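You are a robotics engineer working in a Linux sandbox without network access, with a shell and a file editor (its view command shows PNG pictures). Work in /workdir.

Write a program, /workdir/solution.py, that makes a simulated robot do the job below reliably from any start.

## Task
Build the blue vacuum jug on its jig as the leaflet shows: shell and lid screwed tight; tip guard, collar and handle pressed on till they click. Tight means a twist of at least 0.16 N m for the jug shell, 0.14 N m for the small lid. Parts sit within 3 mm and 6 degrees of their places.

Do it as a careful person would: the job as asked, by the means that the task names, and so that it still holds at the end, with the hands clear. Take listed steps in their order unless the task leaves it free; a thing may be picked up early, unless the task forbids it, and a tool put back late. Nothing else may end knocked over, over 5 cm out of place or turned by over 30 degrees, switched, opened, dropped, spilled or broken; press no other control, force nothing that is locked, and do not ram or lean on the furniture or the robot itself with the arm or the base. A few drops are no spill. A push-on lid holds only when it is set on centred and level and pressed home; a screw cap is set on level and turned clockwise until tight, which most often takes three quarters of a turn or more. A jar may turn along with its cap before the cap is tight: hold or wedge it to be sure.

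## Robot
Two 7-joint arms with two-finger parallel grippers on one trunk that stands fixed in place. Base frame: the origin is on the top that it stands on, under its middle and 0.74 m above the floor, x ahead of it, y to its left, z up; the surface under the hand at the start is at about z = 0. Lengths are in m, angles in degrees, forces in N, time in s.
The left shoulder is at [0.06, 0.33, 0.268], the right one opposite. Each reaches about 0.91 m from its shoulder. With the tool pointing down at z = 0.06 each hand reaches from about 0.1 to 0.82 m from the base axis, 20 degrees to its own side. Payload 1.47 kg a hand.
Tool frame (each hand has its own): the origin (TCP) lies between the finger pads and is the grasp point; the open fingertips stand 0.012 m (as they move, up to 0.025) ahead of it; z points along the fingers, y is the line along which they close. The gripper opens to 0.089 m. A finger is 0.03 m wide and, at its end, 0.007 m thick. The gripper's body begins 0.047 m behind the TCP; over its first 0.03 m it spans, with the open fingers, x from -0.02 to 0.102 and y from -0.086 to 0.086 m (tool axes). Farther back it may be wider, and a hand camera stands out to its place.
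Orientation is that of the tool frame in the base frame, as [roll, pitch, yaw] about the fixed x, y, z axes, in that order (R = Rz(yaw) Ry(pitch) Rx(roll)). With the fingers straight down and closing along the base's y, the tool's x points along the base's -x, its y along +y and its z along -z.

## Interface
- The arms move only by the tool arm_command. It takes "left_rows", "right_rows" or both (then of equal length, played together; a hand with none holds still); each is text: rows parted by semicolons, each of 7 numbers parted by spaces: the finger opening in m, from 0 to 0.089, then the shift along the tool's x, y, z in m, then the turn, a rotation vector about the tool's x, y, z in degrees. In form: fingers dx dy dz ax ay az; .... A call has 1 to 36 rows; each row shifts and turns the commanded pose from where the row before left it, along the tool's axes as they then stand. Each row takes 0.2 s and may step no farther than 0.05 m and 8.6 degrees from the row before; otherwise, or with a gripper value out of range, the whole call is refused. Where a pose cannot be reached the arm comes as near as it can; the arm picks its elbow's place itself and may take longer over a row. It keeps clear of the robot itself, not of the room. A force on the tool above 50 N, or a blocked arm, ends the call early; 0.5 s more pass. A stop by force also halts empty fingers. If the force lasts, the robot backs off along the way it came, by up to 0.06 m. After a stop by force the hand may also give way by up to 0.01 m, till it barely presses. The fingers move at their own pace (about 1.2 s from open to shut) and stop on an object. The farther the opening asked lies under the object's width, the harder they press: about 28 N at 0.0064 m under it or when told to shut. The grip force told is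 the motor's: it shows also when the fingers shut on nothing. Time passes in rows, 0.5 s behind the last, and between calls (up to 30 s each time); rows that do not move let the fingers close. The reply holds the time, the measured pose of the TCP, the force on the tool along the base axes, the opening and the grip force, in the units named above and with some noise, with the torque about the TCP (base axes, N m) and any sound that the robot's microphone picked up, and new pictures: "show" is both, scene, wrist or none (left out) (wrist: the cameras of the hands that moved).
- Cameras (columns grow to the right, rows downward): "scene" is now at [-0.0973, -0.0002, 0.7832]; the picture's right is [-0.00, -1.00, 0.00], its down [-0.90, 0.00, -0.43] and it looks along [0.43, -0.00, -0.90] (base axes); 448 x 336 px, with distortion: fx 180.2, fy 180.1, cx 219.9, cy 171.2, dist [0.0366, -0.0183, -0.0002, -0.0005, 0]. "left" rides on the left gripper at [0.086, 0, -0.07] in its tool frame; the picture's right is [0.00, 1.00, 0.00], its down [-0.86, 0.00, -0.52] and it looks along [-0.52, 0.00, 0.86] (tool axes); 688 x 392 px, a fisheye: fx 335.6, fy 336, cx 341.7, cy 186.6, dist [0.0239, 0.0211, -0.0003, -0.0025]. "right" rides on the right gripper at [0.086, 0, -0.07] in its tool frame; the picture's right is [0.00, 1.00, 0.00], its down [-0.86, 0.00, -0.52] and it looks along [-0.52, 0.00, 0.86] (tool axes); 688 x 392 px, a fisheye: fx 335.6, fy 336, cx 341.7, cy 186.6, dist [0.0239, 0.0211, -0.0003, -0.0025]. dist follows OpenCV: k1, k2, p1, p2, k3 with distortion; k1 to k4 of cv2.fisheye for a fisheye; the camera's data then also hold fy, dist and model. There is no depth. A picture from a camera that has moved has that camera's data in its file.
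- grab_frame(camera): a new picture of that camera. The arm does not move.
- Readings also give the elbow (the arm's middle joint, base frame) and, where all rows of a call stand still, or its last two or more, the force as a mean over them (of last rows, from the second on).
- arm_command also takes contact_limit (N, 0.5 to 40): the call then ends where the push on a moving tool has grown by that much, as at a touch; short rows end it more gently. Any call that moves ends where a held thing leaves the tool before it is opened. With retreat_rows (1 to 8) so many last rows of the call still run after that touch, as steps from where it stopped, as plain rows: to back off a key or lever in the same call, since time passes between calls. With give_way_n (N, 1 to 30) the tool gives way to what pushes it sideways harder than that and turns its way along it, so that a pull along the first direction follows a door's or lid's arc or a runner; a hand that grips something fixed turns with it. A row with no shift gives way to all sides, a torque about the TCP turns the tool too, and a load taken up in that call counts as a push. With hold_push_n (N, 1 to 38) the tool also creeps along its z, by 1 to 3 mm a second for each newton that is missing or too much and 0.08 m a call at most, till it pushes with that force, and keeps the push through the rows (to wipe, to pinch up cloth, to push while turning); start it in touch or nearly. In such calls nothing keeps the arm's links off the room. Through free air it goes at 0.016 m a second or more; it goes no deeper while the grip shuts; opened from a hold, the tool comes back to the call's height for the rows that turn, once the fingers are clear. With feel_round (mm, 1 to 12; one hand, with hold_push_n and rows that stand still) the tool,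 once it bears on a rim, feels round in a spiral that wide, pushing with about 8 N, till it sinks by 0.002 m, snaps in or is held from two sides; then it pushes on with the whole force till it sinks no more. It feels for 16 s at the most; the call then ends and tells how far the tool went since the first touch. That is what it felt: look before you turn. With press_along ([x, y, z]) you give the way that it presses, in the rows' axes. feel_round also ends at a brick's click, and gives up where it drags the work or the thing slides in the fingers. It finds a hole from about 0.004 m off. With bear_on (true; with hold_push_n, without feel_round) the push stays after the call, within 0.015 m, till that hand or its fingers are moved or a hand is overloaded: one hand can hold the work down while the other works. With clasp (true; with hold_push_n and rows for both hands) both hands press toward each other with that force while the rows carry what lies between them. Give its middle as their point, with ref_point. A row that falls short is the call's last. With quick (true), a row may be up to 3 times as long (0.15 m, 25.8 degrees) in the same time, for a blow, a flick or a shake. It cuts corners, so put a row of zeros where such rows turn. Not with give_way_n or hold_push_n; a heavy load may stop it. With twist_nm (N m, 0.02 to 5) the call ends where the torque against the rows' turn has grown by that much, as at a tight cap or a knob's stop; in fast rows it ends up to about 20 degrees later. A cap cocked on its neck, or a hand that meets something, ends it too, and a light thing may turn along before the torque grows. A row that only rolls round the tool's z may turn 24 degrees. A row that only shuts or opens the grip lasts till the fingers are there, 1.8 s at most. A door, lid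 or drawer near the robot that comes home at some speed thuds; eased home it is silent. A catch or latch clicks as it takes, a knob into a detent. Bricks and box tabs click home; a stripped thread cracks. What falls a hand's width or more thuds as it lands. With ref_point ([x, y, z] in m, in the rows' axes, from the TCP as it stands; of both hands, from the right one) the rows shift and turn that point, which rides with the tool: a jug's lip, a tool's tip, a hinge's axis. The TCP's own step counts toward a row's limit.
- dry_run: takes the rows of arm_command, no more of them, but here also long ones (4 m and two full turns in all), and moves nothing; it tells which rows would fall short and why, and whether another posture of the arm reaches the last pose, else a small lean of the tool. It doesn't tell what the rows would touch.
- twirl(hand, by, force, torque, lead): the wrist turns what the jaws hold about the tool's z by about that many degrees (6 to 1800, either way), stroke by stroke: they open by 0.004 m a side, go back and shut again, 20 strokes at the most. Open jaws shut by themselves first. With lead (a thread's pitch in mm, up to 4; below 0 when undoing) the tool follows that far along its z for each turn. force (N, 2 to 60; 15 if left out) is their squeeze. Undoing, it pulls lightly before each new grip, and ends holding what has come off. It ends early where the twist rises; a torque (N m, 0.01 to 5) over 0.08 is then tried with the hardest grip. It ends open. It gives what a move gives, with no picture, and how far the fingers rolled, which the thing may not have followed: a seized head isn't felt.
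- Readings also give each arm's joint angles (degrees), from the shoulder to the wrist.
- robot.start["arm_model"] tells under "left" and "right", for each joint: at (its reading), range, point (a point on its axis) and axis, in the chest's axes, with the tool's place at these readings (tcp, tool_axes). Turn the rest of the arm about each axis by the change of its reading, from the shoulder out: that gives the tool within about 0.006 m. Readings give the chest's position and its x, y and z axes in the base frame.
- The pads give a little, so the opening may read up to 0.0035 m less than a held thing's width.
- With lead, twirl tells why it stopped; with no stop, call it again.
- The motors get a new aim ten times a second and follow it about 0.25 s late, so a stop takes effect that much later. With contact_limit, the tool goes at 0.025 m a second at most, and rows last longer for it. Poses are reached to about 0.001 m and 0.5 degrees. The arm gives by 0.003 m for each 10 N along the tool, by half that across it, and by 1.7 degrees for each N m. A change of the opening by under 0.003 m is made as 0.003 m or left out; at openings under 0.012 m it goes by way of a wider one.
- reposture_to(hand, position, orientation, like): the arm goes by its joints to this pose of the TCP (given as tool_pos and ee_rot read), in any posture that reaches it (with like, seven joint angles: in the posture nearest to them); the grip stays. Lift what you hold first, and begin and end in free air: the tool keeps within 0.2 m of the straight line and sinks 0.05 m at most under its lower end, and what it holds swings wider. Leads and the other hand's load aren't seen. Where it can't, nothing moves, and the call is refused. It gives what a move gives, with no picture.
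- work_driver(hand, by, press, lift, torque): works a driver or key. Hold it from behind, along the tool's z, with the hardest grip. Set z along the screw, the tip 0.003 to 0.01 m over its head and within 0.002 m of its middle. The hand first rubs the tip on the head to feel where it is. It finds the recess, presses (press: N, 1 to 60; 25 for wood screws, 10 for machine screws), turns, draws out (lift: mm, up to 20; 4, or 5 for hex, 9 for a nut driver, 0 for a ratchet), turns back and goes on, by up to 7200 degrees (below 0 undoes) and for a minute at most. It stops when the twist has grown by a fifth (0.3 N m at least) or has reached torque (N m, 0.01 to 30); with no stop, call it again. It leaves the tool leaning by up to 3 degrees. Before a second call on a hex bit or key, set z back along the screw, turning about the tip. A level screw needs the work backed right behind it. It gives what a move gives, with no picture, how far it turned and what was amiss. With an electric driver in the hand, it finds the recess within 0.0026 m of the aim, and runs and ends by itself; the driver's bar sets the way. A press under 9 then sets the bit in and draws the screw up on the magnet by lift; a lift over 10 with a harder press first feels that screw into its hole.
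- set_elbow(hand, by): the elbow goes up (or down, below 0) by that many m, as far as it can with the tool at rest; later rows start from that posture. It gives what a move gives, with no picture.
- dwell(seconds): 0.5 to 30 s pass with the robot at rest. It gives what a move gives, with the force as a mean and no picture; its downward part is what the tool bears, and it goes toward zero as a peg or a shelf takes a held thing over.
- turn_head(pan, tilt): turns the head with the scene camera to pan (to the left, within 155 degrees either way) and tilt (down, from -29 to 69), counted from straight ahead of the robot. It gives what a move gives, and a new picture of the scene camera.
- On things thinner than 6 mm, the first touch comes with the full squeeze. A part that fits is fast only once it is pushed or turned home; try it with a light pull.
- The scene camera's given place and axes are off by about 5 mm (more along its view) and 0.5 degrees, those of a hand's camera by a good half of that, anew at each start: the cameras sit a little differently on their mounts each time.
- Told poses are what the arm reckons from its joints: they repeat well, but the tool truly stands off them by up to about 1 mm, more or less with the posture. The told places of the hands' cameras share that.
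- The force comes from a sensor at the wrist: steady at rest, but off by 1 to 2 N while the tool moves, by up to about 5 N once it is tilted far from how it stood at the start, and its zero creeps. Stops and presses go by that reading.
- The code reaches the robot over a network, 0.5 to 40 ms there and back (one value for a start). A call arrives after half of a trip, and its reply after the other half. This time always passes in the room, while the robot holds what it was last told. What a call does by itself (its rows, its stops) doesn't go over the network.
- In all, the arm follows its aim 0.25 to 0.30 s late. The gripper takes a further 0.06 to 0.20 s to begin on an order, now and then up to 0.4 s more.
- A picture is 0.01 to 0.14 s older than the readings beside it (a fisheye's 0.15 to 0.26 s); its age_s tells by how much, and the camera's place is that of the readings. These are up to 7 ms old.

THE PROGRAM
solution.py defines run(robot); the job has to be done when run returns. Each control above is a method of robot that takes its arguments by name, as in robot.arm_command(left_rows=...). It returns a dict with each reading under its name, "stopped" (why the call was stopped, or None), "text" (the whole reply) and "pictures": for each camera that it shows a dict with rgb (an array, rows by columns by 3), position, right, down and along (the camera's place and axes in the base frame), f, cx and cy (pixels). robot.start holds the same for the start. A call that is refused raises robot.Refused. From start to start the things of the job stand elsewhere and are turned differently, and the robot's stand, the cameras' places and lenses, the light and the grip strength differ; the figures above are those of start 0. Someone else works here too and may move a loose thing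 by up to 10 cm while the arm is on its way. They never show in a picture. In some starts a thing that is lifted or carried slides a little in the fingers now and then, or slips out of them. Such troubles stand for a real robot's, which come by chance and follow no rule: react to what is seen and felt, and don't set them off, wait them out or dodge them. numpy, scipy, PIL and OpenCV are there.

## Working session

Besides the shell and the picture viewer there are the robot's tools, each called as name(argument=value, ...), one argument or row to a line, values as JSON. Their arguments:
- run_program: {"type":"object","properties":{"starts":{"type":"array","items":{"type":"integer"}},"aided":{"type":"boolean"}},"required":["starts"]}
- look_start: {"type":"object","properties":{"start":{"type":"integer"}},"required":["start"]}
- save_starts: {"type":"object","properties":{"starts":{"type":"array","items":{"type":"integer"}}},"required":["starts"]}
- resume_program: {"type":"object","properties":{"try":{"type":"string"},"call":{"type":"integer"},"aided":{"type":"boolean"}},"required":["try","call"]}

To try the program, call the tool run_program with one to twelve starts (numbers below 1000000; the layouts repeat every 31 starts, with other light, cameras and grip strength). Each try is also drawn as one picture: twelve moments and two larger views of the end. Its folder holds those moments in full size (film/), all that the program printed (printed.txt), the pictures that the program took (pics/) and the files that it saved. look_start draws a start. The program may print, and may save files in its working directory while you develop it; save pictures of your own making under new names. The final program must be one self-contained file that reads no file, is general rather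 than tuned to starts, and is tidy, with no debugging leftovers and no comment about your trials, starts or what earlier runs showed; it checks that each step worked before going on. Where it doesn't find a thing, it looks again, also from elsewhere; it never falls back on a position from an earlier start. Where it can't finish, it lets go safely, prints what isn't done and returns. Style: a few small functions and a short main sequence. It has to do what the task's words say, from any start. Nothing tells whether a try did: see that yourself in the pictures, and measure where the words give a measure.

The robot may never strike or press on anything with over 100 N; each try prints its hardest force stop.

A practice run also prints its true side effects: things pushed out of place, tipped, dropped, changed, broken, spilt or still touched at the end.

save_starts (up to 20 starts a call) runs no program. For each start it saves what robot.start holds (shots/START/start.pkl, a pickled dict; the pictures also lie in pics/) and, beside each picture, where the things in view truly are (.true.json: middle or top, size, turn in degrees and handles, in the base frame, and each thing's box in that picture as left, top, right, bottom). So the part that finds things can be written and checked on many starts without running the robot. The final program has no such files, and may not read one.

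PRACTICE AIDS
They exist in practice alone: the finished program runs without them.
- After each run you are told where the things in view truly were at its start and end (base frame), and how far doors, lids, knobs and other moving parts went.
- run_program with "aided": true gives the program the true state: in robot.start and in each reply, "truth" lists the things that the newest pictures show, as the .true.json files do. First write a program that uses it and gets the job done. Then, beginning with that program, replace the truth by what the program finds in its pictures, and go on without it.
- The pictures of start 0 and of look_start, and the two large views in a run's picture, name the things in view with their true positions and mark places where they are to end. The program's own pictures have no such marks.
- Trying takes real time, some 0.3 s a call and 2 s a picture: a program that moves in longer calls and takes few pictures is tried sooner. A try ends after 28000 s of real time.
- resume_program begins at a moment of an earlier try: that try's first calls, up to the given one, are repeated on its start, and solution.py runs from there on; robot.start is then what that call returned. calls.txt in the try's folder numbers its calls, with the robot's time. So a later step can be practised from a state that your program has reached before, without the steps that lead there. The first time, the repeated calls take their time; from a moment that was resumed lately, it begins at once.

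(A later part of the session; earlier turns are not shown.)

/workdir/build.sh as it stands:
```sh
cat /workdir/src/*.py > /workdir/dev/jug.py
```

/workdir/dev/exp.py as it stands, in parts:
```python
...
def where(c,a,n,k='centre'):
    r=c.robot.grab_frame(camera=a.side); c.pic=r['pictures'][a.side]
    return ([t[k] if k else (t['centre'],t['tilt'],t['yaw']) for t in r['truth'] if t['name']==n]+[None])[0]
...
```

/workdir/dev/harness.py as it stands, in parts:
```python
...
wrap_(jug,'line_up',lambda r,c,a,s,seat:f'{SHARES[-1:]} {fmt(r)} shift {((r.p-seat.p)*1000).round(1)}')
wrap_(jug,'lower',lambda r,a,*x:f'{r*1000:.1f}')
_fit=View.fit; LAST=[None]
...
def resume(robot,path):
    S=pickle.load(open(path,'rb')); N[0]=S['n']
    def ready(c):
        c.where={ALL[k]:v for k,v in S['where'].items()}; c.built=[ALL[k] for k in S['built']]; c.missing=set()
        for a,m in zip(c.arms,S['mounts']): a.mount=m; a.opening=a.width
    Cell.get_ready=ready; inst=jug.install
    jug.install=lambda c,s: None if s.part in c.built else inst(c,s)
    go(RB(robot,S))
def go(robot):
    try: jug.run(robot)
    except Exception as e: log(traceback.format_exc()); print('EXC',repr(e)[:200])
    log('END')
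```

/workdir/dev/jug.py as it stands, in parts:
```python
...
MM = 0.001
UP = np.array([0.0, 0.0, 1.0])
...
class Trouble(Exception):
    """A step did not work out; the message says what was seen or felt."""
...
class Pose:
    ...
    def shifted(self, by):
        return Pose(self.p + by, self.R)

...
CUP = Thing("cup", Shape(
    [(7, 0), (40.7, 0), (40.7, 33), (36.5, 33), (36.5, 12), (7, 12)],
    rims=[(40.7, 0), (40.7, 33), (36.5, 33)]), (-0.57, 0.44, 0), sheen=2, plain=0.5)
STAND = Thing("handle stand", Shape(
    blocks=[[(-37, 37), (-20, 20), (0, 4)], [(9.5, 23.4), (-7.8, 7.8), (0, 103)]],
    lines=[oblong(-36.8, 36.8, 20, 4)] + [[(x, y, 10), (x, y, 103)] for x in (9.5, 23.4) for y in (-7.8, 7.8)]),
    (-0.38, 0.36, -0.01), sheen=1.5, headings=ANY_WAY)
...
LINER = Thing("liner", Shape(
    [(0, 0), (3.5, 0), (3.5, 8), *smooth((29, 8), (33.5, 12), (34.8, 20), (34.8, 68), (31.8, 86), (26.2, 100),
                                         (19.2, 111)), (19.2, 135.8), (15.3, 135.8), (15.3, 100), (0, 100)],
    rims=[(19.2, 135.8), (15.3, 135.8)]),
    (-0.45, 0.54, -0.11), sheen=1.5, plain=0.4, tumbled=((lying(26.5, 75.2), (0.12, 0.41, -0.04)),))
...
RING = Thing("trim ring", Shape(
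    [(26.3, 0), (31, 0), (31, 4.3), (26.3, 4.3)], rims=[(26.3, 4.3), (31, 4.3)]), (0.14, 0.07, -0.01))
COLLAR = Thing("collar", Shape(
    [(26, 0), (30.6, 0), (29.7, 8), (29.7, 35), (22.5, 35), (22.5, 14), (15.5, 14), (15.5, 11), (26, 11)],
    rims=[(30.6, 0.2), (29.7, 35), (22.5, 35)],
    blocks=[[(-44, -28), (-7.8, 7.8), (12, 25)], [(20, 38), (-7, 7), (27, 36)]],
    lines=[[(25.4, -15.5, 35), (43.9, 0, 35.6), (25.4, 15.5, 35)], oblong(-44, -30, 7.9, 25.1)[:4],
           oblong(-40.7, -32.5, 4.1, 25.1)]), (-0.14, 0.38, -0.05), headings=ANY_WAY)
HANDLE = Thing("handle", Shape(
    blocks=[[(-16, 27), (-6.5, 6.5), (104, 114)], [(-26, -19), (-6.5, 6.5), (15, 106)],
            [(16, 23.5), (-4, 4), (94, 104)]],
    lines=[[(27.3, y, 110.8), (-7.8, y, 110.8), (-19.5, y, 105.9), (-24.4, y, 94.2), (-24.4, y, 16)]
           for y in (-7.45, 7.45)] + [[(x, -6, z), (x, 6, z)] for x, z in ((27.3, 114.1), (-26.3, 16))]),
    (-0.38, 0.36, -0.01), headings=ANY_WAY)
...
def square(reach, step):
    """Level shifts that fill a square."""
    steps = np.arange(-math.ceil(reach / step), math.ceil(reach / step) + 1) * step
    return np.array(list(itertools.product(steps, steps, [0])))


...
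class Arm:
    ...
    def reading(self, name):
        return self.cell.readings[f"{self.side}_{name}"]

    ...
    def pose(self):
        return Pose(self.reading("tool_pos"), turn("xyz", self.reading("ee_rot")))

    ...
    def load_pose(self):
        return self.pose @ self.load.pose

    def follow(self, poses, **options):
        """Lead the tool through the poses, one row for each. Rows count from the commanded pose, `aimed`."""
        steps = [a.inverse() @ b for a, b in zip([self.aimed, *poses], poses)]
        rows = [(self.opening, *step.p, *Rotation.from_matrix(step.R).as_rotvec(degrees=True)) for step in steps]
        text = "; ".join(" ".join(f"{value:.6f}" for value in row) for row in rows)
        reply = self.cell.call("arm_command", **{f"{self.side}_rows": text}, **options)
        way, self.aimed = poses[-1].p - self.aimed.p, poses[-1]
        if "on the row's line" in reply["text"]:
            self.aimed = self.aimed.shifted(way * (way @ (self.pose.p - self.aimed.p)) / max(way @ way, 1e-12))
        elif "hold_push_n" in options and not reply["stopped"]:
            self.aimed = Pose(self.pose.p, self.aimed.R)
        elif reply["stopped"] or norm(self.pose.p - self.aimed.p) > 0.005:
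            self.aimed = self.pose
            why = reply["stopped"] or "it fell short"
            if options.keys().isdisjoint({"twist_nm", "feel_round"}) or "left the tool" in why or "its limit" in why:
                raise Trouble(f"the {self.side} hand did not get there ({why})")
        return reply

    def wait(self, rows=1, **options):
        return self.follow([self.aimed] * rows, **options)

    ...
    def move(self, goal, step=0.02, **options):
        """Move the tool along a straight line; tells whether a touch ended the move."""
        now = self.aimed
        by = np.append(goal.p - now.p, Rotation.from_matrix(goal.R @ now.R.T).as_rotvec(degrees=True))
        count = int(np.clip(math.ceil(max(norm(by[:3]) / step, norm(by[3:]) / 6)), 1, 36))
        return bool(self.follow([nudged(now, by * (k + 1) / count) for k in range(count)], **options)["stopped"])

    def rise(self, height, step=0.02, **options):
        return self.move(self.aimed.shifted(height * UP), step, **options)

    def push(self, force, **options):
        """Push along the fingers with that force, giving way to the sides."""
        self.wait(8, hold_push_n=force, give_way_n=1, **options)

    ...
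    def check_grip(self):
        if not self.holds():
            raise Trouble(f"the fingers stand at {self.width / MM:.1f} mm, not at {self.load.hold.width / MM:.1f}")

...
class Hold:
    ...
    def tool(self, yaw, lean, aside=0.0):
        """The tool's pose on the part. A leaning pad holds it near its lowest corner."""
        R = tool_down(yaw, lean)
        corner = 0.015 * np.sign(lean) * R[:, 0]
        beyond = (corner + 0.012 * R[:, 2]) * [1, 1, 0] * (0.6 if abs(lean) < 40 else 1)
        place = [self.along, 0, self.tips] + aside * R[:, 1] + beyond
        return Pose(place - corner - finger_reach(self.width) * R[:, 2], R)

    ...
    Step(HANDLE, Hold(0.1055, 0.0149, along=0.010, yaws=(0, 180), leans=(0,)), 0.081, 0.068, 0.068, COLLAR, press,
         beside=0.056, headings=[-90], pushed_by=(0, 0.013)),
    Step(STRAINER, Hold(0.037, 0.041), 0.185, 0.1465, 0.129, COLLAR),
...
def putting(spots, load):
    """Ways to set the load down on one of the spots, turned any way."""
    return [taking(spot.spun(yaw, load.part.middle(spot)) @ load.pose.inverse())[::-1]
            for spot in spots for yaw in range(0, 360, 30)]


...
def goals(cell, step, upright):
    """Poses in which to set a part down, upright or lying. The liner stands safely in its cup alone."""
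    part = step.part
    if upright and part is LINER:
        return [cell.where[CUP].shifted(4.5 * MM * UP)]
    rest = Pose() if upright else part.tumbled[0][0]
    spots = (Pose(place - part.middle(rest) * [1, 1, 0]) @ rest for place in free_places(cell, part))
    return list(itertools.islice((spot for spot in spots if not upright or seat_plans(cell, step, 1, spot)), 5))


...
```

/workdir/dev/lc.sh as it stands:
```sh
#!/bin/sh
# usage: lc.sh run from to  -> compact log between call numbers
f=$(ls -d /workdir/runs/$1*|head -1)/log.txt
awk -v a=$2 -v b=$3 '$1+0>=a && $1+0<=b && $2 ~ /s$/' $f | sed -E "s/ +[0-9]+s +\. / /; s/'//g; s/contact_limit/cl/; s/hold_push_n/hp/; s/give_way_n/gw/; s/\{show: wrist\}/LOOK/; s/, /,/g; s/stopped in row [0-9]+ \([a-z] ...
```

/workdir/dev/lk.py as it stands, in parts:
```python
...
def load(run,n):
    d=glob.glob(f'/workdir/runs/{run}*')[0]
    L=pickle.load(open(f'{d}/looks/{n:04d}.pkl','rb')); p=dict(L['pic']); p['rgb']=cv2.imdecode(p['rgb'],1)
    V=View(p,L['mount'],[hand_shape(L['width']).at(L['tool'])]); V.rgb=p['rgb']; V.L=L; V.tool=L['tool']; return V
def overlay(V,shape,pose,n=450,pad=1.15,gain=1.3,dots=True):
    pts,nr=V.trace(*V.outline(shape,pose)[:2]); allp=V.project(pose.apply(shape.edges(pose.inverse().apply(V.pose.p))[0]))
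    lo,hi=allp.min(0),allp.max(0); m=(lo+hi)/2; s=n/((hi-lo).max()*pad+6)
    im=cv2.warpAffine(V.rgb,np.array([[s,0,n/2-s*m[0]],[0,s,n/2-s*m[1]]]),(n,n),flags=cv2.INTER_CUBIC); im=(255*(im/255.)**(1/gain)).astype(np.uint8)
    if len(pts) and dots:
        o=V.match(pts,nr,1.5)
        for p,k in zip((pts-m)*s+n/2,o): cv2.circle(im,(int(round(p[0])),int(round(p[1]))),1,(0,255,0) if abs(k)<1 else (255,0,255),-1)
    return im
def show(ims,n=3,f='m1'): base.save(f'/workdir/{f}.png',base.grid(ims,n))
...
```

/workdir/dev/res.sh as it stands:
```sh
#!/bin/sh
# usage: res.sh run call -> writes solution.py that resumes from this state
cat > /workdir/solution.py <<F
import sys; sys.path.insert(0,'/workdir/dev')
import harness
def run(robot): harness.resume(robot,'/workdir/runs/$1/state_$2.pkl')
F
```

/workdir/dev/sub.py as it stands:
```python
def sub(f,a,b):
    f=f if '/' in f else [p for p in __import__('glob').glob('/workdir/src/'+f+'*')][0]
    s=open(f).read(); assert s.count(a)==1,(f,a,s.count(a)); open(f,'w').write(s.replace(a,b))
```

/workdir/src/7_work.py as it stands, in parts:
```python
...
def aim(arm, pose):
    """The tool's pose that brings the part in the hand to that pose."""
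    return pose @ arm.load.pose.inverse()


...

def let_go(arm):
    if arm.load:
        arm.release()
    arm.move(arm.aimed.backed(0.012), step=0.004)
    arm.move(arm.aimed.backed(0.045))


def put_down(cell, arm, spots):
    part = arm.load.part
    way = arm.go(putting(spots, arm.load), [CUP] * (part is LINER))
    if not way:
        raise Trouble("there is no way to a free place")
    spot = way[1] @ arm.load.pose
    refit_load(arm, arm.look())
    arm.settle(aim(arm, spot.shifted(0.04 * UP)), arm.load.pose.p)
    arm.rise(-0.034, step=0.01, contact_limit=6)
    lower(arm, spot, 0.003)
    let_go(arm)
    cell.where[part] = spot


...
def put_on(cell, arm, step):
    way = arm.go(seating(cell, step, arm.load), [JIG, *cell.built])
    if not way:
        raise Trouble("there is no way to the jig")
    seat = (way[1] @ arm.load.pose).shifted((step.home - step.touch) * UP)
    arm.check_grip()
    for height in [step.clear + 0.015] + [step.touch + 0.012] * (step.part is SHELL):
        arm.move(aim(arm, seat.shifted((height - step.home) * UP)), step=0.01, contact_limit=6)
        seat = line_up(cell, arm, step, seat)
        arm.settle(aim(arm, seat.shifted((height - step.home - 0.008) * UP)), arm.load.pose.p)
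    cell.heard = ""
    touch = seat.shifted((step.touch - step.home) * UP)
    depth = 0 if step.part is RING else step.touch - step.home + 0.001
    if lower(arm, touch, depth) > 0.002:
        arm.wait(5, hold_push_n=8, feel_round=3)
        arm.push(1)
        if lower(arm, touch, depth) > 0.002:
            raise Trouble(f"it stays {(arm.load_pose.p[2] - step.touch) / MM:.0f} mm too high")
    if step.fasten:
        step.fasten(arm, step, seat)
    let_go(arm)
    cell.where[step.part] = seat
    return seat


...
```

```bash
cd /workdir && sh dev/lc.sh 048 300 400 175 | grep -v "rep [lr] 1"
```

```text
300 arm l 1 LOOK 531.4 [0.2453,-0.1677,0.0203] [-180.0,-0.3,-60.1] q10.6 F [0.0,0.4,-0.4] M [-0.07,0.0,-0.01] w 0.0732 0.0 
300 258s close_look trim ring True [0.9] [ 244.7 -167.9 0. ] t0.0 y0.0 | err [-0.3 0.1 0.1] truth t0 y-58.0
301 arm l 1 532.3 [0.2453,-0.1677,0.0203] [-180.0,-0.3,-60.1] q10.6 F [0.1,0.4,-0.4] M [-0.08,0.0,-0.01] w 0.0732 0.1 
302 arm l 2 533.6 [0.2443,-0.1683,0.0208] [-180.0,-0.3,-60.1] q10.7 F [0.1,-0.1,2.0] M [-0.04,0.01,-0.01] w 0.0608 18.3 
303 arm l 4 535.0 [0.2447,-0.1675,0.0361] [-180.0,-0.3,-60.1] q10.6 F [-0.3,0.4,-0.3] M [-0.07,-0.05,-0.02] w 0.0608 18.5 
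304 arm l 5 536.5 [0.2447,-0.1674,0.0805] [-180.0,-0.3,-60.1] q10.5 F [0.2,0.4,-0.3] M [-0.07,0.02,-0.01] w 0.0608 18.9 
307 arm l 3 {cl: 6} 540.5 [0.2811,0.01,0.2013] [180.0,0.1,-59.6] q-3.8 F [0.0,0.4,0.0] M [-0.06,-0.01,-0.01] w 0.0608 18.0 
308 arm l 1 LOOK 541.3 [0.281,0.01,0.2015] [180.0,0.1,-59.6] q-3.8 F [-0.1,0.3,-0.1] M [-0.05,-0.02,-0.01] w 0.0608 18.7 
308 270s refit trim ring [0.71] moved [ 0. 0. -0.1] [ 0. -0.1 -0. ] | err [-0.1 0.1 -0.1] truth t0 y-58.0
308 270s line_up [0.71] [280.2 9.2 144. ] t0.0 y0.2 shift [-0.6 -1. 0. ]
309 arm l 1 542.2 [0.2803,0.0098,0.1926] [180.0,0.1,-59.6] q-3.7 F [0.3,0.4,-0.1] M [-0.07,0.03,-0.01] w 0.0608 18.8 
310 arm l 1 543.0 [0.2801,0.0087,0.1925] [180.0,0.1,-59.6] q-3.6 F [0.2,0.4,-0.1] M [-0.07,0.03,-0.01] w 0.0608 18.2 
311 arm l 2 {cl: 4} 544.0 [0.2802,0.0085,0.1852] [180.0,0.1,-59.6] q-3.7 F [0.2,0.2,-0.2] M [-0.04,0.02,-0.01] w 0.0608 18.9 
311 273s lower 0.5
312 arm l 33 551.1 [0.2803,0.0087,0.1766] [180.0,0.1,-59.6] q-3.7 F [-0.3,1.2,-0.1] M [-0.07,0.02,-0.01] w 0.0608 18.7 
313 arm l 4 {cl: 4} 552.8 [0.2805,0.0088,0.1653] [180.0,0.1,-59.6] q-3.8 F [-0.2,1.1,0.3] M [-0.09,0.0,-0.01] w 0.0608 18.4 ["TOUCH
313 293s lower 0.6
314 arm l 2 554.0 [0.2805,0.0088,0.1653] [180.0,0.1,-59.6] q-3.8 F [0.1,0.5,-0.2] M [-0.09,0.01,-0.01] w 0.07 0.0 
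315 arm l 4 555.3 [0.2808,0.0087,0.1773] [180.0,0.0,-59.6] q-3.8 F [0.0,0.7,-0.1] M [-0.11,0.0,-0.01] w 0.07 0.1 
316 arm l 3 556.5 [0.2803,0.0088,0.2221] [180.0,0.0,-59.6] q-3.8 F [0.3,0.5,-0.3] M [-0.09,0.05,-0.01] w 0.07 0.1 
317 arm l 1 LOOK 557.2 [0.2803,0.0087,0.2222] [180.0,0.1,-59.6] q-3.8 F [0.3,0.5,-0.2] M [-0.08,0.04,-0.01] w 0.07 0.0 
317 299s inspect trim ring [0.77] [-0.8 1.5 -1.2] t0.4 y0.0 | err [-0.7 1.7 -1.1] truth t0 y-58.0
318 301s === STEP collar
318 301s take collar right lean 0 [ 18. -40. -30. 171. -25. 48. -69.]
319 arm r 2 561.2 [0.33,-0.3599,0.36] [180.0,0.0,-0.2] q-6.0 F [0.2,-0.2,-0.2] M [0.04,0.02,0.0] w 0.0704 0.1 
321 arm r 1 LOOK 563.9 [0.3003,-0.3598,0.0996] [179.8,0.1,79.9] q-68.3 F [0.1,-0.3,-0.3] M [0.06,0.01,0.0] w 0.0704 0.0 
321 306s close_look collar True [0.74] [ 298.1 -359.5 -0. ] t0.0 y-60.8 | err [ 1.1 -0.5 0. ] truth t0 y-60.0
322 arm r 1 565.6 [0.298,-0.359,0.0949] [179.8,0.1,79.3] q-67.6 F [0.1,-0.1,0.0] M [0.02,0.0,0.0] w 0.0704 0.1 
323 arm r 6 {cl: 8} 568.3 [0.2978,-0.3594,0.0421] [179.9,0.1,79.4] q-67.6 F [-0.1,0.2,-0.4] M [-0.01,-0.02,0.0] w 0.0704 0.0 
324 arm r 1 569.0 [0.2981,-0.3595,0.0386] [179.9,0.1,79.4] q-67.6 F [-0.2,-0.2,0.1] M [0.05,-0.03,0.0] w 0.0704 0.1 
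325 arm r 1 LOOK 569.8 [0.2982,-0.3595,0.0388] [179.8,0.1,79.4] q-67.6 F [-0.1,-0.1,0.1] M [0.03,-0.02,0.0] w 0.0704 0.2 
325 311s close_look collar True [0.49] [ 298.3 -360. -0. ] t0.0 y-60.8 | err [ 1.3 -1. 0. ] truth t0 y-60.0
326 arm r 1 570.6 [0.2982,-0.3595,0.0388] [179.8,0.1,79.4] q-67.6 F [0.0,-0.2,0.2] M [0.05,-0.01,0.0] w 0.0704 0.0 
327 arm r 2 572.5 [0.2983,-0.3596,0.039] [179.9,0.1,79.4] q-67.7 F [0.4,-0.2,0.4] M [0.04,0.03,0.0] w 0.0575 16.7 
328 arm r 4 573.8 [0.2985,-0.3601,0.0552] [179.8,0.1,79.3] q-67.7 F [-0.3,0.1,-0.4] M [-0.01,-0.04,-0.01] w 0.0575 16.6 
329 arm r 4 575.2 [0.2977,-0.3601,0.0995] [179.8,0.1,79.4] q-68.1 F [-0.1,0.1,-0.7] M [-0.01,-0.01,0.0] w 0.0575 16.2 
331 arm r 3 {cl: 6} 580.5 [0.2815,0.0109,0.2189] [-180.0,0.0,50.3] q6.2 F [0.4,-0.2,-0.4] M [0.05,0.05,0.0] w 0.0575 16.7 
332 arm r 1 LOOK 581.3 [0.2816,0.0108,0.219] [-180.0,0.0,50.3] q6.2 F [0.3,-0.3,-0.4] M [0.04,0.05,0.0] w 0.0575 15.9 
332 328s refit collar [0.28,0.51,0.51] moved [ 1.5 -0.4 0. ] [-0.1 -0.1 0.2] | err [ 1. -0.1 1. ] truth t0 y-89.0
332 328s line_up [0.71] [281. 10. 149.] t0.0 y-89.8 shift [ 0.2 -0.2 0. ]
333 arm r 1 583.0 [0.2803,0.0089,0.2119] [-180.0,-0.1,50.3] q6.1 F [0.4,-0.2,-0.4] M [0.05,0.05,0.0] w 0.0575 16.7 
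334 arm r 1 583.8 [0.2808,0.0087,0.2103] [-180.0,0.0,50.3] q6.1 F [0.5,-0.2,-0.5] M [0.04,0.06,0.0] w 0.0575 17.0 
335 arm r 6 {cl: 4} 585.8 [0.2808,0.0095,0.1898] [-180.0,0.0,50.3] q6.2 F [0.0,-0.4,0.2] M [0.03,0.06,0.01] w 0.0575 16.6 ["TOUCH
335 336s lower 0.8
336 arm r 8 {hp: 12,gw: 1} 587.9 [0.2804,0.0094,0.1882] [179.9,-0.6,50.3] q6.2 F [-0.2,-1.8,10.7] M [0.05,-0.01,0.02] w 0.0575 16.6 [heard: snap]
337 arm r 8 {hp: 1,gw: 1} 590.0 [0.2796,0.0081,0.1887] [-179.9,-0.4,50.3] q6.0 F [0.5,0.7,0.2] M [0.05,0.09,0.0] w 0.0575 16.9 
338 arm r 2 591.2 [0.2795,0.0081,0.1886] [-179.7,-0.2,50.4] q5.7 F [-0.1,0.0,-0.2] M [0.01,-0.02,0.0] w 0.0668 0.1 
339 arm r 4 592.5 [0.2794,0.0075,0.201] [-179.7,-0.3,50.4] q5.7 F [0.2,-0.3,-0.3] M [0.05,0.01,0.0] w 0.0668 0.0 
340 arm r 3 593.7 [0.2791,0.0071,0.2456] [-179.7,-0.3,50.4] q5.5 F [0.1,-0.4,-0.4] M [0.07,0.02,0.0] w 0.0668 0.1 
341 arm r 1 LOOK 594.5 [0.2792,0.0073,0.2454] [-179.7,-0.2,50.4] q5.6 F [0.2,-0.4,-0.3] M [0.07,0.04,0.0] w 0.0668 0.1 
341 363s inspect collar [0.68] [ 0.3 -0.9 0. ] t0.2 y-0.2 | err [ 0.1 -0.2 0. ] truth t0 y-89.0
342 366s === STEP handle
342 366s take handle right lean 0 [ 14. -17. 0. 141. 0. 56. 104.]
343 arm r 2 600.1 [0.3299,-0.36,0.3598] [-180.0,0.1,-0.1] q-6.1 F [0.0,-0.3,-0.3] M [0.05,-0.01,0.0] w 0.0276 0.0 
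345 arm r 1 LOOK 603.7 [0.4169,-0.2397,0.1912] [-180.0,0.1,-89.8] q103.5 F [0.4,-0.3,0.1] M [0.05,0.05,0.0] w 0.0276 0.1 
345 372s close_look handle True [0.99] [ 415.7 -251.7 -0. ] t0.0 y90.3 | err [ 0.7 -0.7 0.5] truth t0 y90.0
346 arm r 1 605.1 [0.4163,-0.2415,0.1855] [179.9,0.1,-89.8] q103.3 F [0.4,-0.3,-0.2] M [0.06,0.05,0.0] w 0.0276 0.0 
347 arm r 6 {cl: 8} 607.7 [0.4157,-0.2414,0.1337] [179.9,0.1,-89.8] q103.3 F [0.0,-0.4,0.3] M [0.06,-0.01,0.0] w 0.0276 0.0 
348 arm r 1 608.5 [0.4161,-0.2413,0.1303] [-180.0,0.1,-89.8] q103.3 F [0.1,-0.1,0.0] M [0.02,0.01,0.0] w 0.0276 0.0 
349 arm r 1 LOOK 609.2 [0.4162,-0.2413,0.1306] [-180.0,0.1,-89.8] q103.3 F [0.1,-0.1,0.1] M [0.03,0.01,0.0] w 0.0276 0.0 
349 377s close_look handle True [0.98] [ 415.9 -251.3 0. ] t0.0 y90.3 | err [ 0.9 -0.3 0.5] truth t0 y90.0
350 arm r 1 610.0 [0.4162,-0.2413,0.1306] [-180.0,0.1,-89.8] q103.3 F [0.0,-0.1,0.0] M [0.02,0.0,0.01] w 0.0276 0.0 
351 arm r 2 612.1 [0.416,-0.2412,0.1305] [-180.0,0.1,-89.8] q103.3 F [0.1,-0.1,0.0] M [0.02,0.03,0.0] w 0.0148 16.6 
352 arm r 4 613.5 [0.4159,-0.2412,0.1468] [-180.0,0.1,-89.8] q103.2 F [0.0,-0.1,-0.5] M [0.03,-0.01,0.0] w 0.0148 16.3 
353 arm r 4 614.8 [0.4156,-0.2415,0.191] [-180.0,0.1,-89.8] q103.1 F [0.1,-0.4,-0.7] M [0.08,0.01,0.0] w 0.0148 16.3 
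356 arm r 3 {cl: 6} 620.7 [0.2808,0.0564,0.2264] [179.9,0.1,90.1] q-30.0 F [0.1,-0.4,-0.4] M [0.07,0.01,0.0] w 0.0148 16.7 
357 arm r 1 LOOK 621.5 [0.2809,0.0564,0.2269] [179.9,0.1,90.1] q-30.0 F [0.2,-0.4,-0.3] M [0.07,0.02,0.0] w 0.0148 16.6 
357 392s refit handle [0.59] moved [-0. -0. -0.] [ 0. -0. -0.] | err [ 1. -0.6 -0.1] truth t0 y-90.0
357 392s line_up [nan] [280.8 66. 68. ] t0.0 y-89.8 shift [ 0.2 -0.2 0. ]
358 arm r 1 622.5 [0.281,0.0565,0.219] [179.9,0.1,90.1] q-29.9 F [-0.2,0.0,-0.3] M [0.01,-0.04,0.0] w 0.0148 16.3 
359 arm r 6 {cl: 4} 624.2 [0.2816,0.0568,0.2081] [179.9,0.1,90.1] q-29.9 F [-0.4,-0.5,0.7] M [0.06,-0.03,0.01] w 0.0148 16.7 ["TOUCH
360 arm r 3 {cl: 4} 625.2 [0.2816,0.0565,0.2081] [179.9,0.1,90.1] q-29.9 F [-0.3,-0.7,0.5] M [0.06,-0.04,0.0] w 0.0148 17.1 ["TOUCH
361 arm r 3 {cl: 4} 626.3 [0.2817,0.0566,0.2081] [179.9,0.1,90.0] q-29.9 F [0.5,-0.5,0.0] M [0.07,0.05,0.0] w 0.0148 16.7 ["TOUCH
361 407s lower 9.6
362 arm r 5 {hp: 8,feel_round: 3} 643.4 [0.2833,0.0576,0.2071] [-179.9,-0.3,91.0] q-31.5 F [-2.2,-0.3,8.4] M [-0.08,0.09,-0.03] w 0.0148 17.2 [the right tool went since the fi
363 arm r 8 {hp: 1,gw: 1} 645.6 [0.2825,0.0558,0.2069] [179.7,-0.3,90.0] q-30.1 F [-0.3,0.2,0.2] M [0.02,-0.03,0.0] w 0.0148 17.2 
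364 arm r 3 {cl: 4} 646.6 [0.2829,0.0567,0.207] [179.7,-0.3,90.0] q-30.1 F [-1.0,-0.4,0.3] M [0.03,0.02,-0.01] w 0.0148 16.6 ["TOUCH
365 arm r 3 {cl: 4} 647.7 [0.283,0.0563,0.207] [179.7,-0.4,90.0] q-30.2 F [-0.9,0.1,0.2] M [0.04,0.03,-0.01] w 0.0148 16.3 ["TOUCH
366 arm r 3 {cl: 4} 648.7 [0.2829,0.0566,0.2069] [179.7,-0.3,89.9] q-30.1 F [-0.7,-0.4,0.2] M [0.01,0.02,0.0] w 0.0148 16.4 ["TOUCH
366 502s lower 8.5
366 502s PRINT handle: it stays 8 mm too high
367 arm r 3 {cl: 10} 650.5 [0.2827,0.0554,0.2368] [179.7,-0.3,89.9] q-30.4 F [-0.3,-0.4,-0.1] M [0.07,-0.05,0.0] w 0.0148 16.5 
370 arm r 1 LOOK 655.9 [0.2709,-0.4953,0.1909] [-179.8,0.0,-30.0] q-7.8 F [0.6,0.0,-0.4] M [0.0,0.08,0.01] w 0.0148 16.3 
370 511s refit handle [0.35,0.74,0.74] moved [-6. -0.2 3.8] [ 0.1 0.2 -0.3] | err [-3.3 1. -3.9] truth t3 y150.0
371 arm r 1 657.1 [0.2768,-0.4976,0.1747] [179.9,0.3,-30.0] q-7.2 F [0.0,-0.7,-0.4] M [0.11,-0.01,-0.01] w 0.0148 16.3 
372 arm r 4 {cl: 6} 659.1 [0.2767,-0.4977,0.1403] [179.9,0.3,-30.0] q-7.2 F [-0.2,-0.4,0.0] M [0.08,-0.02,0.0] w 0.0148 16.7 
373 arm r 3 {cl: 4} 660.2 [0.2772,-0.4977,0.1317] [179.9,0.3,-30.0] q-7.1 F [-0.4,-0.2,-0.3] M [0.05,-0.06,0.0] w 0.0148 16.8 
373 516s lower -2.6
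374 arm r 2 661.4 [0.2772,-0.4977,0.1317] [179.9,0.3,-30.3] q-6.9 F [-0.3,0.0,-0.1] M [0.02,-0.05,0.0] w 0.0244 0.0 
375 arm r 4 662.7 [0.2767,-0.498,0.1439] [179.9,0.3,-30.3] q-6.9 F [-0.4,-0.6,-0.4] M [0.1,-0.06,-0.01] w 0.0244 0.0 
376 arm r 3 663.9 [0.2765,-0.4981,0.1882] [179.9,0.3,-30.3] q-6.8 F [0.0,-0.4,-0.3] M [0.07,0.0,0.0] w 0.0244 0.0 
379 arm r 1 LOOK 667.6 [0.4327,-0.34,0.3461] [-179.8,-30.9,-0.2] q-3.1 F [0.7,-0.5,0.7] M [0.08,0.14,0.04] w 0.0244 0.0 
382 arm r 1 LOOK 673.7 [0.338,-0.3398,0.3463] [180.0,-30.9,-180.0] q150.9 F [-0.1,0.2,-1.2] M [-0.02,0.08,0.01] w 0.0244 0.0 
382 531s find handle stand n=2 None [(0.57,0.0),(0.46,0.42)]
385 arm r 1 LOOK 685.5 [0.2626,-0.1,0.346] [180.0,-31.0,-0.1] q76.0 F [0.4,-0.2,0.9] M [0.03,0.12,0.01] w 0.0244 0.1 
385 549s find handle stand n=3 [ 414.1 -248.4 0. ] t0.0 y89.8 [(0.62,0.82),(0.46,0.43)]
386 556s take handle right lean 0 [ 14. -18. 0. 141. 0. 56. 104.]
387 arm r 2 697.5 [0.3298,-0.3598,0.3606] [180.0,0.0,-0.2] q-6.0 F [-0.1,-0.2,-0.4] M [0.03,-0.01,0.0] w 0.0276 0.0 
389 arm r 1 LOOK 701.2 [0.4142,-0.2418,0.1906] [179.9,0.2,-90.2] q103.2 F [-0.2,-0.3,-0.1] M [0.06,-0.04,0.0] w 0.0276 0.1 
389 561s close_look handle True [0.67] [ 413.9 -255.6 -0. ] t0.0 y-95.9 | err [151.9 220.4 56.5] truth t62 y137.0
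390 564s take handle right lean 0 [ 10. -19. 0. 143. 0. 56. -74.]
391 arm r 2 705.8 [0.3302,-0.3598,0.3598] [180.0,-0.2,0.1] q-6.1 F [0.1,-0.5,-0.2] M [0.08,0.01,0.0] w 0.0276 0.0 
393 arm r 1 LOOK 708.6 [0.4133,-0.2654,0.1906] [179.9,0.1,84.2] q-73.2 F [-0.2,-0.4,-0.1] M [0.08,-0.04,0.0] w 0.0276 0.0 
393 568s close_look handle True [0.63] [ 415.3 -246.4 0. ] t0.0 y-90.7 | err [153.3 229.6 56.5] truth t62 y137.0
394 arm r 1 709.9 [0.4149,-0.2566,0.1849] [179.9,0.1,89.3] q-77.1 F [-0.4,-0.4,0.0] M [0.07,-0.06,0.0] w 0.0276 0.1 
395 arm r 6 {cl: 8} 712.6 [0.4149,-0.256,0.1332] [-180.0,0.1,89.3] q-77.1 F [-0.4,-0.5,-0.1] M [0.08,-0.05,0.0] w 0.0276 0.0 
396 arm r 1 713.3 [0.4154,-0.2562,0.1305] [179.9,0.1,89.3] q-77.1 F [-0.2,-0.6,0.3] M [0.1,-0.03,0.0] w 0.0276 0.1 
397 arm r 1 LOOK 714.1 [0.4154,-0.2562,0.1306] [179.9,0.1,89.3] q-77.1 F [-0.1,-0.7,0.2] M [0.1,-0.02,0.0] w 0.0276 0.0 
397 573s close_look handle True [0.62] [ 414.9 -245.6 0. ] t0.0 y-90.7 | err [152.9 230.4 56.5] truth t62 y137.0
398 arm r 1 714.9 [0.4154,-0.2559,0.1306] [179.9,0.1,89.2] q-77.0 F [-0.1,-0.8,0.0] M [0.13,-0.02,0.0] w 0.0276 0.1 
399 arm r 2 716.5 [0.4153,-0.2552,0.1303] [179.9,0.1,89.3] q-76.9 F [0.0,-0.6,0.1] M [0.1,-0.01,0.0] w 0.0071 0.1 
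400 arm r 3 717.6 [0.4153,-0.2552,0.1303] [179.9,0.1,89.3] q-76.9 F [0.0,-0.7,0.0] M [0.12,-0.01,0.0] w 0.0071 0.1 
400 575s PRINT handle: the fingers stand at 7.1 mm,not at 14.9
```

```bash
cd /workdir && cat dev/exp.py | head -40; sed -n 1,40p dev/lk.py; ls runs/048_start101/looks | tr '\n' ' '
```

```text
import sys,pickle,time,json
from jug import *
import base
from base import log,truth
np.set_printoptions(precision=4,suppress=True,linewidth=150)
class XCell:
    def __init__(s,robot,st):
        s.robot=robot; s.readings=dict(robot.start); s.arms=[Arm(s,'left'),Arm(s,'right')]; s.left,s.right=s.arms
        s.T=truth(st); h=s.T['jug handle']['centre']; s.jig=np.array([h[0]-0.135,h[1]+0.261,0])
        s.gone=set()
    def other(s,a): return s.arms[a is s.arms[0]]
    def call(s,name,**kw):
        try: r=getattr(s.robot,name)(**kw)
        except s.robot.Refused as e: log('REFUSED',name,kw.get('position'),kw.get('like'),e); raise
        s.readings.update(r)
        h=kw.get('hand') or ('left' if 'left_rows' in kw else 'right')
        extra=[l for l in r['text'].split('\n') if not l.startswith(('t:','left','right','chest','head','stops so'))]
        if name!='grab_frame': log(name,{k:v for k,v in kw.items() if not k.endswith('rows') and k not in('like','position','orientation','hand')},h[0],r.get('t'),r.get(h+'_tool_pos'),r.get(h+'_ee_rot'),'F',r.get(h+'_force'),'M',r.get(h+'_moment'),'w',r.get(h+'_grip_width'),r.get(h+'_gripper_force'),extra or '')
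        return r
    def snap(s,a): return s.robot.grab_frame(camera=a.side)['pictures'][a.side]
    def solids(s,skip=()):
        out=[polyhedron(Pose([0,0,0]),[(0,-1,0,-(s.jig[1]+0.63))]),cylinder(Pose([-0.01,0,0]),0.06,0,0.9),cylinder(Pose(s.jig),0.08,0,0.012),cylinder(Pose(s.jig+[0.125,0.27,0]),0.043,0,0.03)]
        for n,t in s.T.items():
            if n in skip or n in s.gone: continue
            c=np.array(t['centre']); sz=t['size']
            if n=='leaflet': out.append(polyhedron(Pose([c[0]-0.0965,c[1],0]),[(-0.87,0,0.5,0),(1,0,0,0.193),(0,1,0,0.21),(0,-1,0,0.21),(0,0,1,0.265)]))
            elif t['tilt']: out.append(cylinder(Pose([c[0],c[1],0]),0.075,0,0.088))
            else: out.append(cylinder(Pose([c[0],c[1],0]),sz[0]/2,0,t['foot_top_z'][1]))
        return out
    def go(s,a,ways,skip=(),opening=None):
        t=time.time(); o=a.options(ways,s.solids(skip),opening)
        for cost,i,q in o[:6]:
            if a.travel(q,s.solids(skip)): log('go',round(cost,2),i,q.round(),round(time.time()-t,1)); return ways[i]
        log('NO WAY',len(o)); raise Trouble('no way')
    def park(s,a): s.go(a,[[Pose([0.33,0.36*a.outward,0.36],tool_down(0))]])

class RB:
    def __init__(s,robot,st):
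        s._r=robot; s.start={**pickle.load(open(f'/workdir/shots/{st%31}/start.pkl','rb')),**robot.start}
    def __getattr__(s,n): return getattr(s._r,n)
"""view the looks saved by the harness"""
import sys,pickle,glob,os
sys.path.insert(0,'/workdir/dev')
import jug
from jug import *
import base
np.set_printoptions(precision=4,suppress=True,linewidth=170)
ALL={t.name:t for t in [*SEARCH_ORDER,HANDLE]}
def load(run,n):
    d=glob.glob(f'/workdir/runs/{run}*')[0]
    L=pickle.load(open(f'{d}/looks/{n:04d}.pkl','rb')); p=dict(L['pic']); p['rgb']=cv2.imdecode(p['rgb'],1)
    V=View(p,L['mount'],[hand_shape(L['width']).at(L['tool'])]); V.rgb=p['rgb']; V.L=L; V.tool=L['tool']; return V
def overlay(V,shape,pose,n=450,pad=1.15,gain=1.3,dots=True):
    pts,nr=V.trace(*V.outline(shape,pose)[:2]); allp=V.project(pose.apply(shape.edges(pose.inverse().apply(V.pose.p))[0]))
    lo,hi=allp.min(0),allp.max(0); m=(lo+hi)/2; s=n/((hi-lo).max()*pad+6)
    im=cv2.warpAffine(V.rgb,np.array([[s,0,n/2-s*m[0]],[0,s,n/2-s*m[1]]]),(n,n),flags=cv2.INTER_CUBIC); im=(255*(im/255.)**(1/gain)).astype(np.uint8)
    if len(pts) and dots:
        o=V.match(pts,nr,1.5)
        for p,k in zip((pts-m)*s+n/2,o): cv2.circle(im,(int(round(p[0])),int(round(p[1]))),1,(0,255,0) if abs(k)<1 else (255,0,255),-1)
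    return im
def show(ims,n=3,f='m1'): base.save(f'/workdir/{f}.png',base.grid(ims,n))
def tpose(V,name,th):
    t=V.L['truth'][name]; return Pose(np.array(t['centre'])-th.shape.height/2*UP)
0296.pkl 0300.pkl 0308.pkl 0317.pkl 0321.pkl 0325.pkl 0332.pkl 0341.pkl 0345.pkl 0349.pkl 0357.pkl 0370.pkl 0379.pkl 0382.pkl 0385.pkl 0389.pkl 0393.pkl 0397.pkl 0407.pkl 0410.pkl 0413.pkl 0417.pkl 0421.pkl 0425.pkl 0435.pkl 0438.pkl 0441.pkl 0445.pkl 0449.pkl 0453.pkl 0457.pkl 0467.pkl 0470.pkl 0473.pkl 
```

```bash
cd /workdir/dev && python - <<'E'
from lk import *
V=load('048',357); W=load('048',341); X=load('048',332)
print(V.L['truth']['spout collar'], W.L['truth']['spout collar'])
a=overlay(V,COLLAR.shape,V.L['where']['collar'],pad=1.6,dots=False); b=overlay(W,COLLAR.shape,W.L['where']['collar'],dots=False); c=overlay(W,COLLAR.shape,W.L['where']['collar'])
d=overlay(X,COLLAR.shape,X.tool@X.L['load'][1])
show([a,b,c,d],2)
E
```

```text
{'name': 'spout collar', 'centre': [0.28, 0.01, 0.167], 'size': [0.086, 0.06, 0.035], 'yaw': -89.0, 'tilt': 0, 'foot_top_z': [0.149, 0.184]} {'name': 'spout collar', 'centre': [0.28, 0.01, 0.167], 'size': [0.086, 0.06, 0.035], 'yaw': -89.0, 'tilt': 0, 'foot_top_z': [0.149, 0.184]}
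```

View /workdir/m1.png

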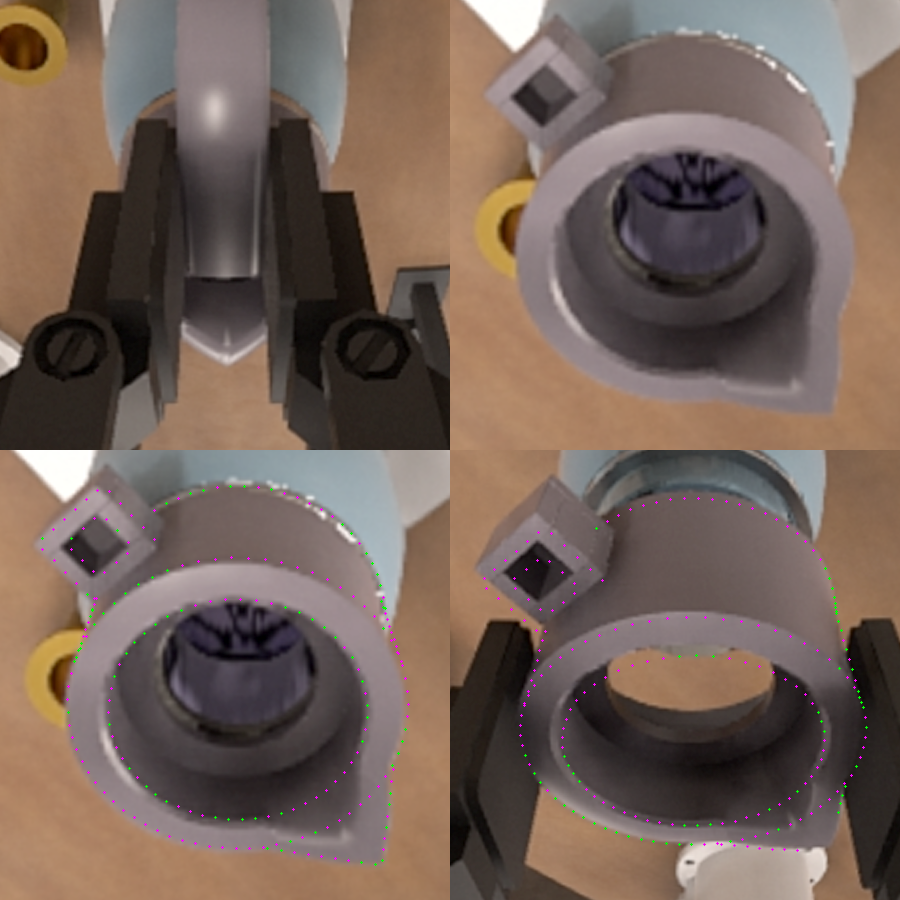

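```bash
cd /workdir && cat > solution.py <<'E'
import sys; sys.path.insert(0,'/workdir/dev')
import harness,jug
from jug import *
def lower(arm,touch,depth):
    c=Pose([0.281,0.056,0.212],arm.aimed.R)
    for dx,dy in [(0,0),(-1,0),(-2,0),(1,0),(-1,1),(0,1),(-2,1),(-1,-1),(0,-1),(-2,-1),(-1,-2),(0,-2),(-3,0),(-1,2),(0,0)]:
        arm.move(c.shifted([dx*MM,dy*MM,0]))
        arm.rise(-0.008,step=0.002,contact_limit=3)
        p=arm.pose
        r=arm.wait(show='wrist') if (dx,dy) in [(0,0)] else None
        print(dx,dy,(p.p*1000).round(1),arm.reading('force'),r and [(t['centre'],t['yaw'],t['tilt']) for t in r['truth'] if t['name'] in('spout collar','jug handle')])
        arm.move(c.shifted([dx*MM,dy*MM,0]))
    raise KeyError
jug.lower=lower
def run(robot): harness.resume(robot,'/workdir/runs/048_start101/state_342.pkl')
E
```

```text
(no output)
```

resume_program(
  try="048_start101",
  call=342,
  aided=true,
)

```text
start 101: the program ran to its end; ended at 669 s after 63 calls; force stops 0; side effects: asm handle is still touched; picture: runs/049_start101/film.png
truly, at the start (base frame, m): small base cap middle [0.369, -0.106, 0.01], turned 72.0 degrees; rubber cushion middle [0.162, 0.303, 0.006], turned -57.0 degrees; glass liner middle [0.485, 0.311, 0.068], turned -117.0 degrees; neck gasket middle [0.402, 0.184, 0.006], turned -55.0 degrees; trim ring middle [0.245, -0.168, 0.002], turned -58.0 degrees; short strainer middle [0.189, -0.011, 0.021], turned 99.0 degrees; tip guard middle [0.323, 0.163, 0.006], turned -1.0 degrees; jug shell middle [0.204, 0.224, 0.043], turned 94.0 degrees; spout collar middle [0.273, -0.297, 0.018], turned -71.0 degrees; jug handle middle [0.415, -0.251, 0.064], turned 90.0 degrees; small lid middle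 [0.496, -0.39, 0.016], turned 126.0 degrees; leaflet middle [0.566, 0.015, 0.133], turned -89.0 degrees
truly, at the end (base frame, m): small base cap middle [0.28, 0.01, 0.022], turned 32.0 degrees; glass liner middle [0.281, 0.01, 0.094], turned -177.0 degrees; neck gasket middle [0.281, 0.01, 0.159], turned -56.0 degrees; trim ring middle [0.28, 0.01, 0.146], turned -57.0 degrees; short strainer middle [0.189, -0.011, 0.021], turned 99.0 degrees; jug shell middle [0.28, 0.01, 0.092], turned -69.0 degrees; spout collar middle [0.28, 0.011, 0.167], turned -91.0 degrees; jug handle middle [0.281, 0.066, 0.146], turned -90.0 degrees; small lid middle [0.496, -0.39, 0.016], turned 126.0 degrees; leaflet middle [0.566, 0.015, 0.133], turned -89.0 degrees
0 0 [281.   56.3 204.2] [0.0, 0.2, -0.6] [([0.28, 0.01, 0.167], -91.0, 0), ([0.281, 0.067, 0.139], -90.0, 0)]
-1 0 [280.5  56.8 207. ] [0.1, 0.4, 0.3] None
-2 0 [279.1  56.4 208.1] [0.0, -0.8, 0.4] None
1 0 [282.2  56.3 208.1] [0.1, -0.5, 0.6] None
-1 1 [280.3  57.3 203.8] [-0.1, -0.2, 0.1] None
0 1 [281.1  57.4 203.5] [-0.1, 0.6, 0.1] None
-2 1 [279.   57.4 208. ] [-0.1, -0.4, 0.4] None
-1 -1 [280.4  55.4 209.7] [-0.1, -0.3, 0.2] None
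0 -1 [281.6  55.6 209.6] [0.6, -0.5, 0.0] None
-2 -1 [279.5  55.4 209.4] [-0.5, -0.5, 0.2] None
-1 -2 [280.4  54.4 209.6] [0.0, -0.2, 0.4] None
0 -2 [281.5  54.7 209.6] [-0.3, -0.7, 0.0] None
-3 0 [278.1  56.5 207.9] [-0.5, -0.2, 0.2] None
-1 2 [280.3  58.2 203.9] [0.4, -0.7, -0.6] None
0 0 [281.3  56.2 208.3] [-0.3, -0.3, 0.4] [([0.28, 0.011, 0.167], -91.0, 0), ([0.281, 0.066, 0.142], -90.0, 0)]
EXC KeyError()
```

```bash
cd /workdir/dev && python - <<'E'
from sub import sub
sub('6','beside=0.056,','beside=0.0572,')
s=open('/workdir/src/7_work.py').read()
a=s.index('def lower('); b=s.index('def let_go')
s=s[:a]+'''def lower(arm, pose, depth, step=0.004):
    """Lower the load gently, to `depth` under that pose at most; returns how far above the pose it came to bear."""
    height = math.inf
    while 0.002 < arm.load_pose.p[2] - pose.p[2] < height - 0.001 or height == math.inf:
        height = arm.load_pose.p[2] - pose.p[2]
        arm.rise(-height - depth, step, contact_limit=4)
    arm.check_grip()
    return arm.load_pose.p[2] - pose.p[2]


def lower_in(arm, pose, depth):
    """Lower the load to that pose; where it bears too high, lift it and try again a little aside."""
    above, height = arm.aimed, lower(arm, pose, depth)
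    above = Pose([*above.p[:2], arm.pose.p[2] + 0.004], above.R)
    for aside in sorted(square(0.002, MM), key=norm)[1:21]:
        if height < 0.002:
            return
        arm.rise(above.p[2] - arm.aimed.p[2])
        arm.move(above.shifted(aside))
        height = lower(arm, pose, depth, step=0.002)
    raise Trouble(f"it stays {height / MM:.0f} mm too high")


'''+s[b:]
open('/workdir/src/7_work.py','w').write(s)
sub('7','''    depth = 0 if step.part is RING else step.touch - step.home + 0.001
    if lower(arm, touch, depth) > 0.002:
        arm.wait(5, hold_push_n=8, feel_round=3)
        arm.push(1)
        if lower(arm, touch, depth) > 0.002:
            raise Trouble(f"it stays {(arm.load_pose.p[2] - step.touch) / MM:.0f} mm too high")
''','''    lower_in(arm, touch, 0 if step.part is RING else step.touch - step.home + 0.001)
''')
sub('7','''        arm.move(aim(arm, seat.shifted((height - step.home) * UP)), step=0.01, contact_limit=6)
''','''        if arm.move(aim(arm, seat.shifted((height - step.home) * UP)), step=0.01, contact_limit=6):
            raise Trouble("it meets something on its way down")
''')
sub('4','''options.keys().isdisjoint({"twist_nm", "feel_round"})''','''"twist_nm" not in options''')
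sub('6','''    if upright and part is LINER:
        return [cell.where[CUP].shifted(4.5 * MM * UP)]
''','''    if upright and part is LINER:
        return [cell.where[CUP].shifted(4.5 * MM * UP)]
    if part is HANDLE:
        return [cell.last[HANDLE]] if HANDLE in cell.last else []
''')
sub('6','''            for spot in spots for yaw in range(0, 360, 30)]''','''            for spot in spots for yaw in range(0, 360, 360 if load.part is HANDLE else 30)]''')
sub('7','''arm.go(putting(spots, arm.load), [CUP] * (part is LINER))''','''arm.go(putting(spots, arm.load), {LINER: [CUP], HANDLE: [STAND]}.get(part, []))''')
sub('7','''    arm.rise(-0.034, step=0.01, contact_limit=6)
    lower(arm, spot, 0.003)
''','''    arm.rise(-0.025, step=0.01, contact_limit=6)
    (lower_in if part is HANDLE else lower)(arm, spot, 0.003)
''')
sub('/workdir/dev/harness.py',"lambda r,a,*x:f'{r*1000:.1f}'","lambda r,a,*x,**k:f'{r*1000:.1f}'")
E
cd ..; sh build.sh; sh dev/res.sh 048_start101 342
```

```text
(no output)
```

resume_program(
  try="048_start101",
  call=342,
  aided=true,
)

```text
start 101: the program ran to its end; ended at 846 s after 127 calls; force stops 0; side effects: none; picture: runs/050_start101/film.png
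truly, at the start (base frame, m): small base cap middle [0.369, -0.106, 0.01], turned 72.0 degrees; rubber cushion middle [0.162, 0.303, 0.006], turned -57.0 degrees; glass liner middle [0.485, 0.311, 0.068], turned -117.0 degrees; neck gasket middle [0.402, 0.184, 0.006], turned -55.0 degrees; trim ring middle [0.245, -0.168, 0.002], turned -58.0 degrees; short strainer middle [0.189, -0.011, 0.021], turned 99.0 degrees; tip guard middle [0.323, 0.163, 0.006], turned -1.0 degrees; jug shell middle [0.204, 0.224, 0.043], turned 94.0 degrees; spout collar middle [0.273, -0.297, 0.018], turned -71.0 degrees; jug handle middle [0.415, -0.251, 0.064], turned 90.0 degrees; small lid middle [0.496, -0.39, 0.016], turned 126.0 degrees; leaflet middle [0.566, 0.015, 0.133], turned -89.0 degrees
truly, at the end (base frame, m): small base cap middle [0.28, 0.01, 0.022], turned 34.0 degrees; glass liner middle [0.281, 0.009, 0.094], turned -175.0 degrees; neck gasket middle [0.281, 0.01, 0.159], turned -54.0 degrees; trim ring middle [0.28, 0.01, 0.146], turned -55.0 degrees; short strainer middle [0.189, -0.011, 0.021], turned 99.0 degrees; jug shell middle [0.28, 0.01, 0.092], turned -68.0 degrees; spout collar middle [0.28, 0.011, 0.167], turned -89.0 degrees; jug handle middle [0.279, 0.068, 0.132], turned -89.0 degrees; small lid middle [0.496, -0.39, 0.016], turned 126.0 degrees
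handle: it sits 1.3 mm and 178 degrees off
handle: the fingers stand at 8.0 mm, not at 14.9
handle: the fingers stand at 8.0 mm, not at 14.9
handle: the fingers stand at 8.0 mm, not at 14.9
giving up: the handle does not go on
not done: handle, strainer, lid
```

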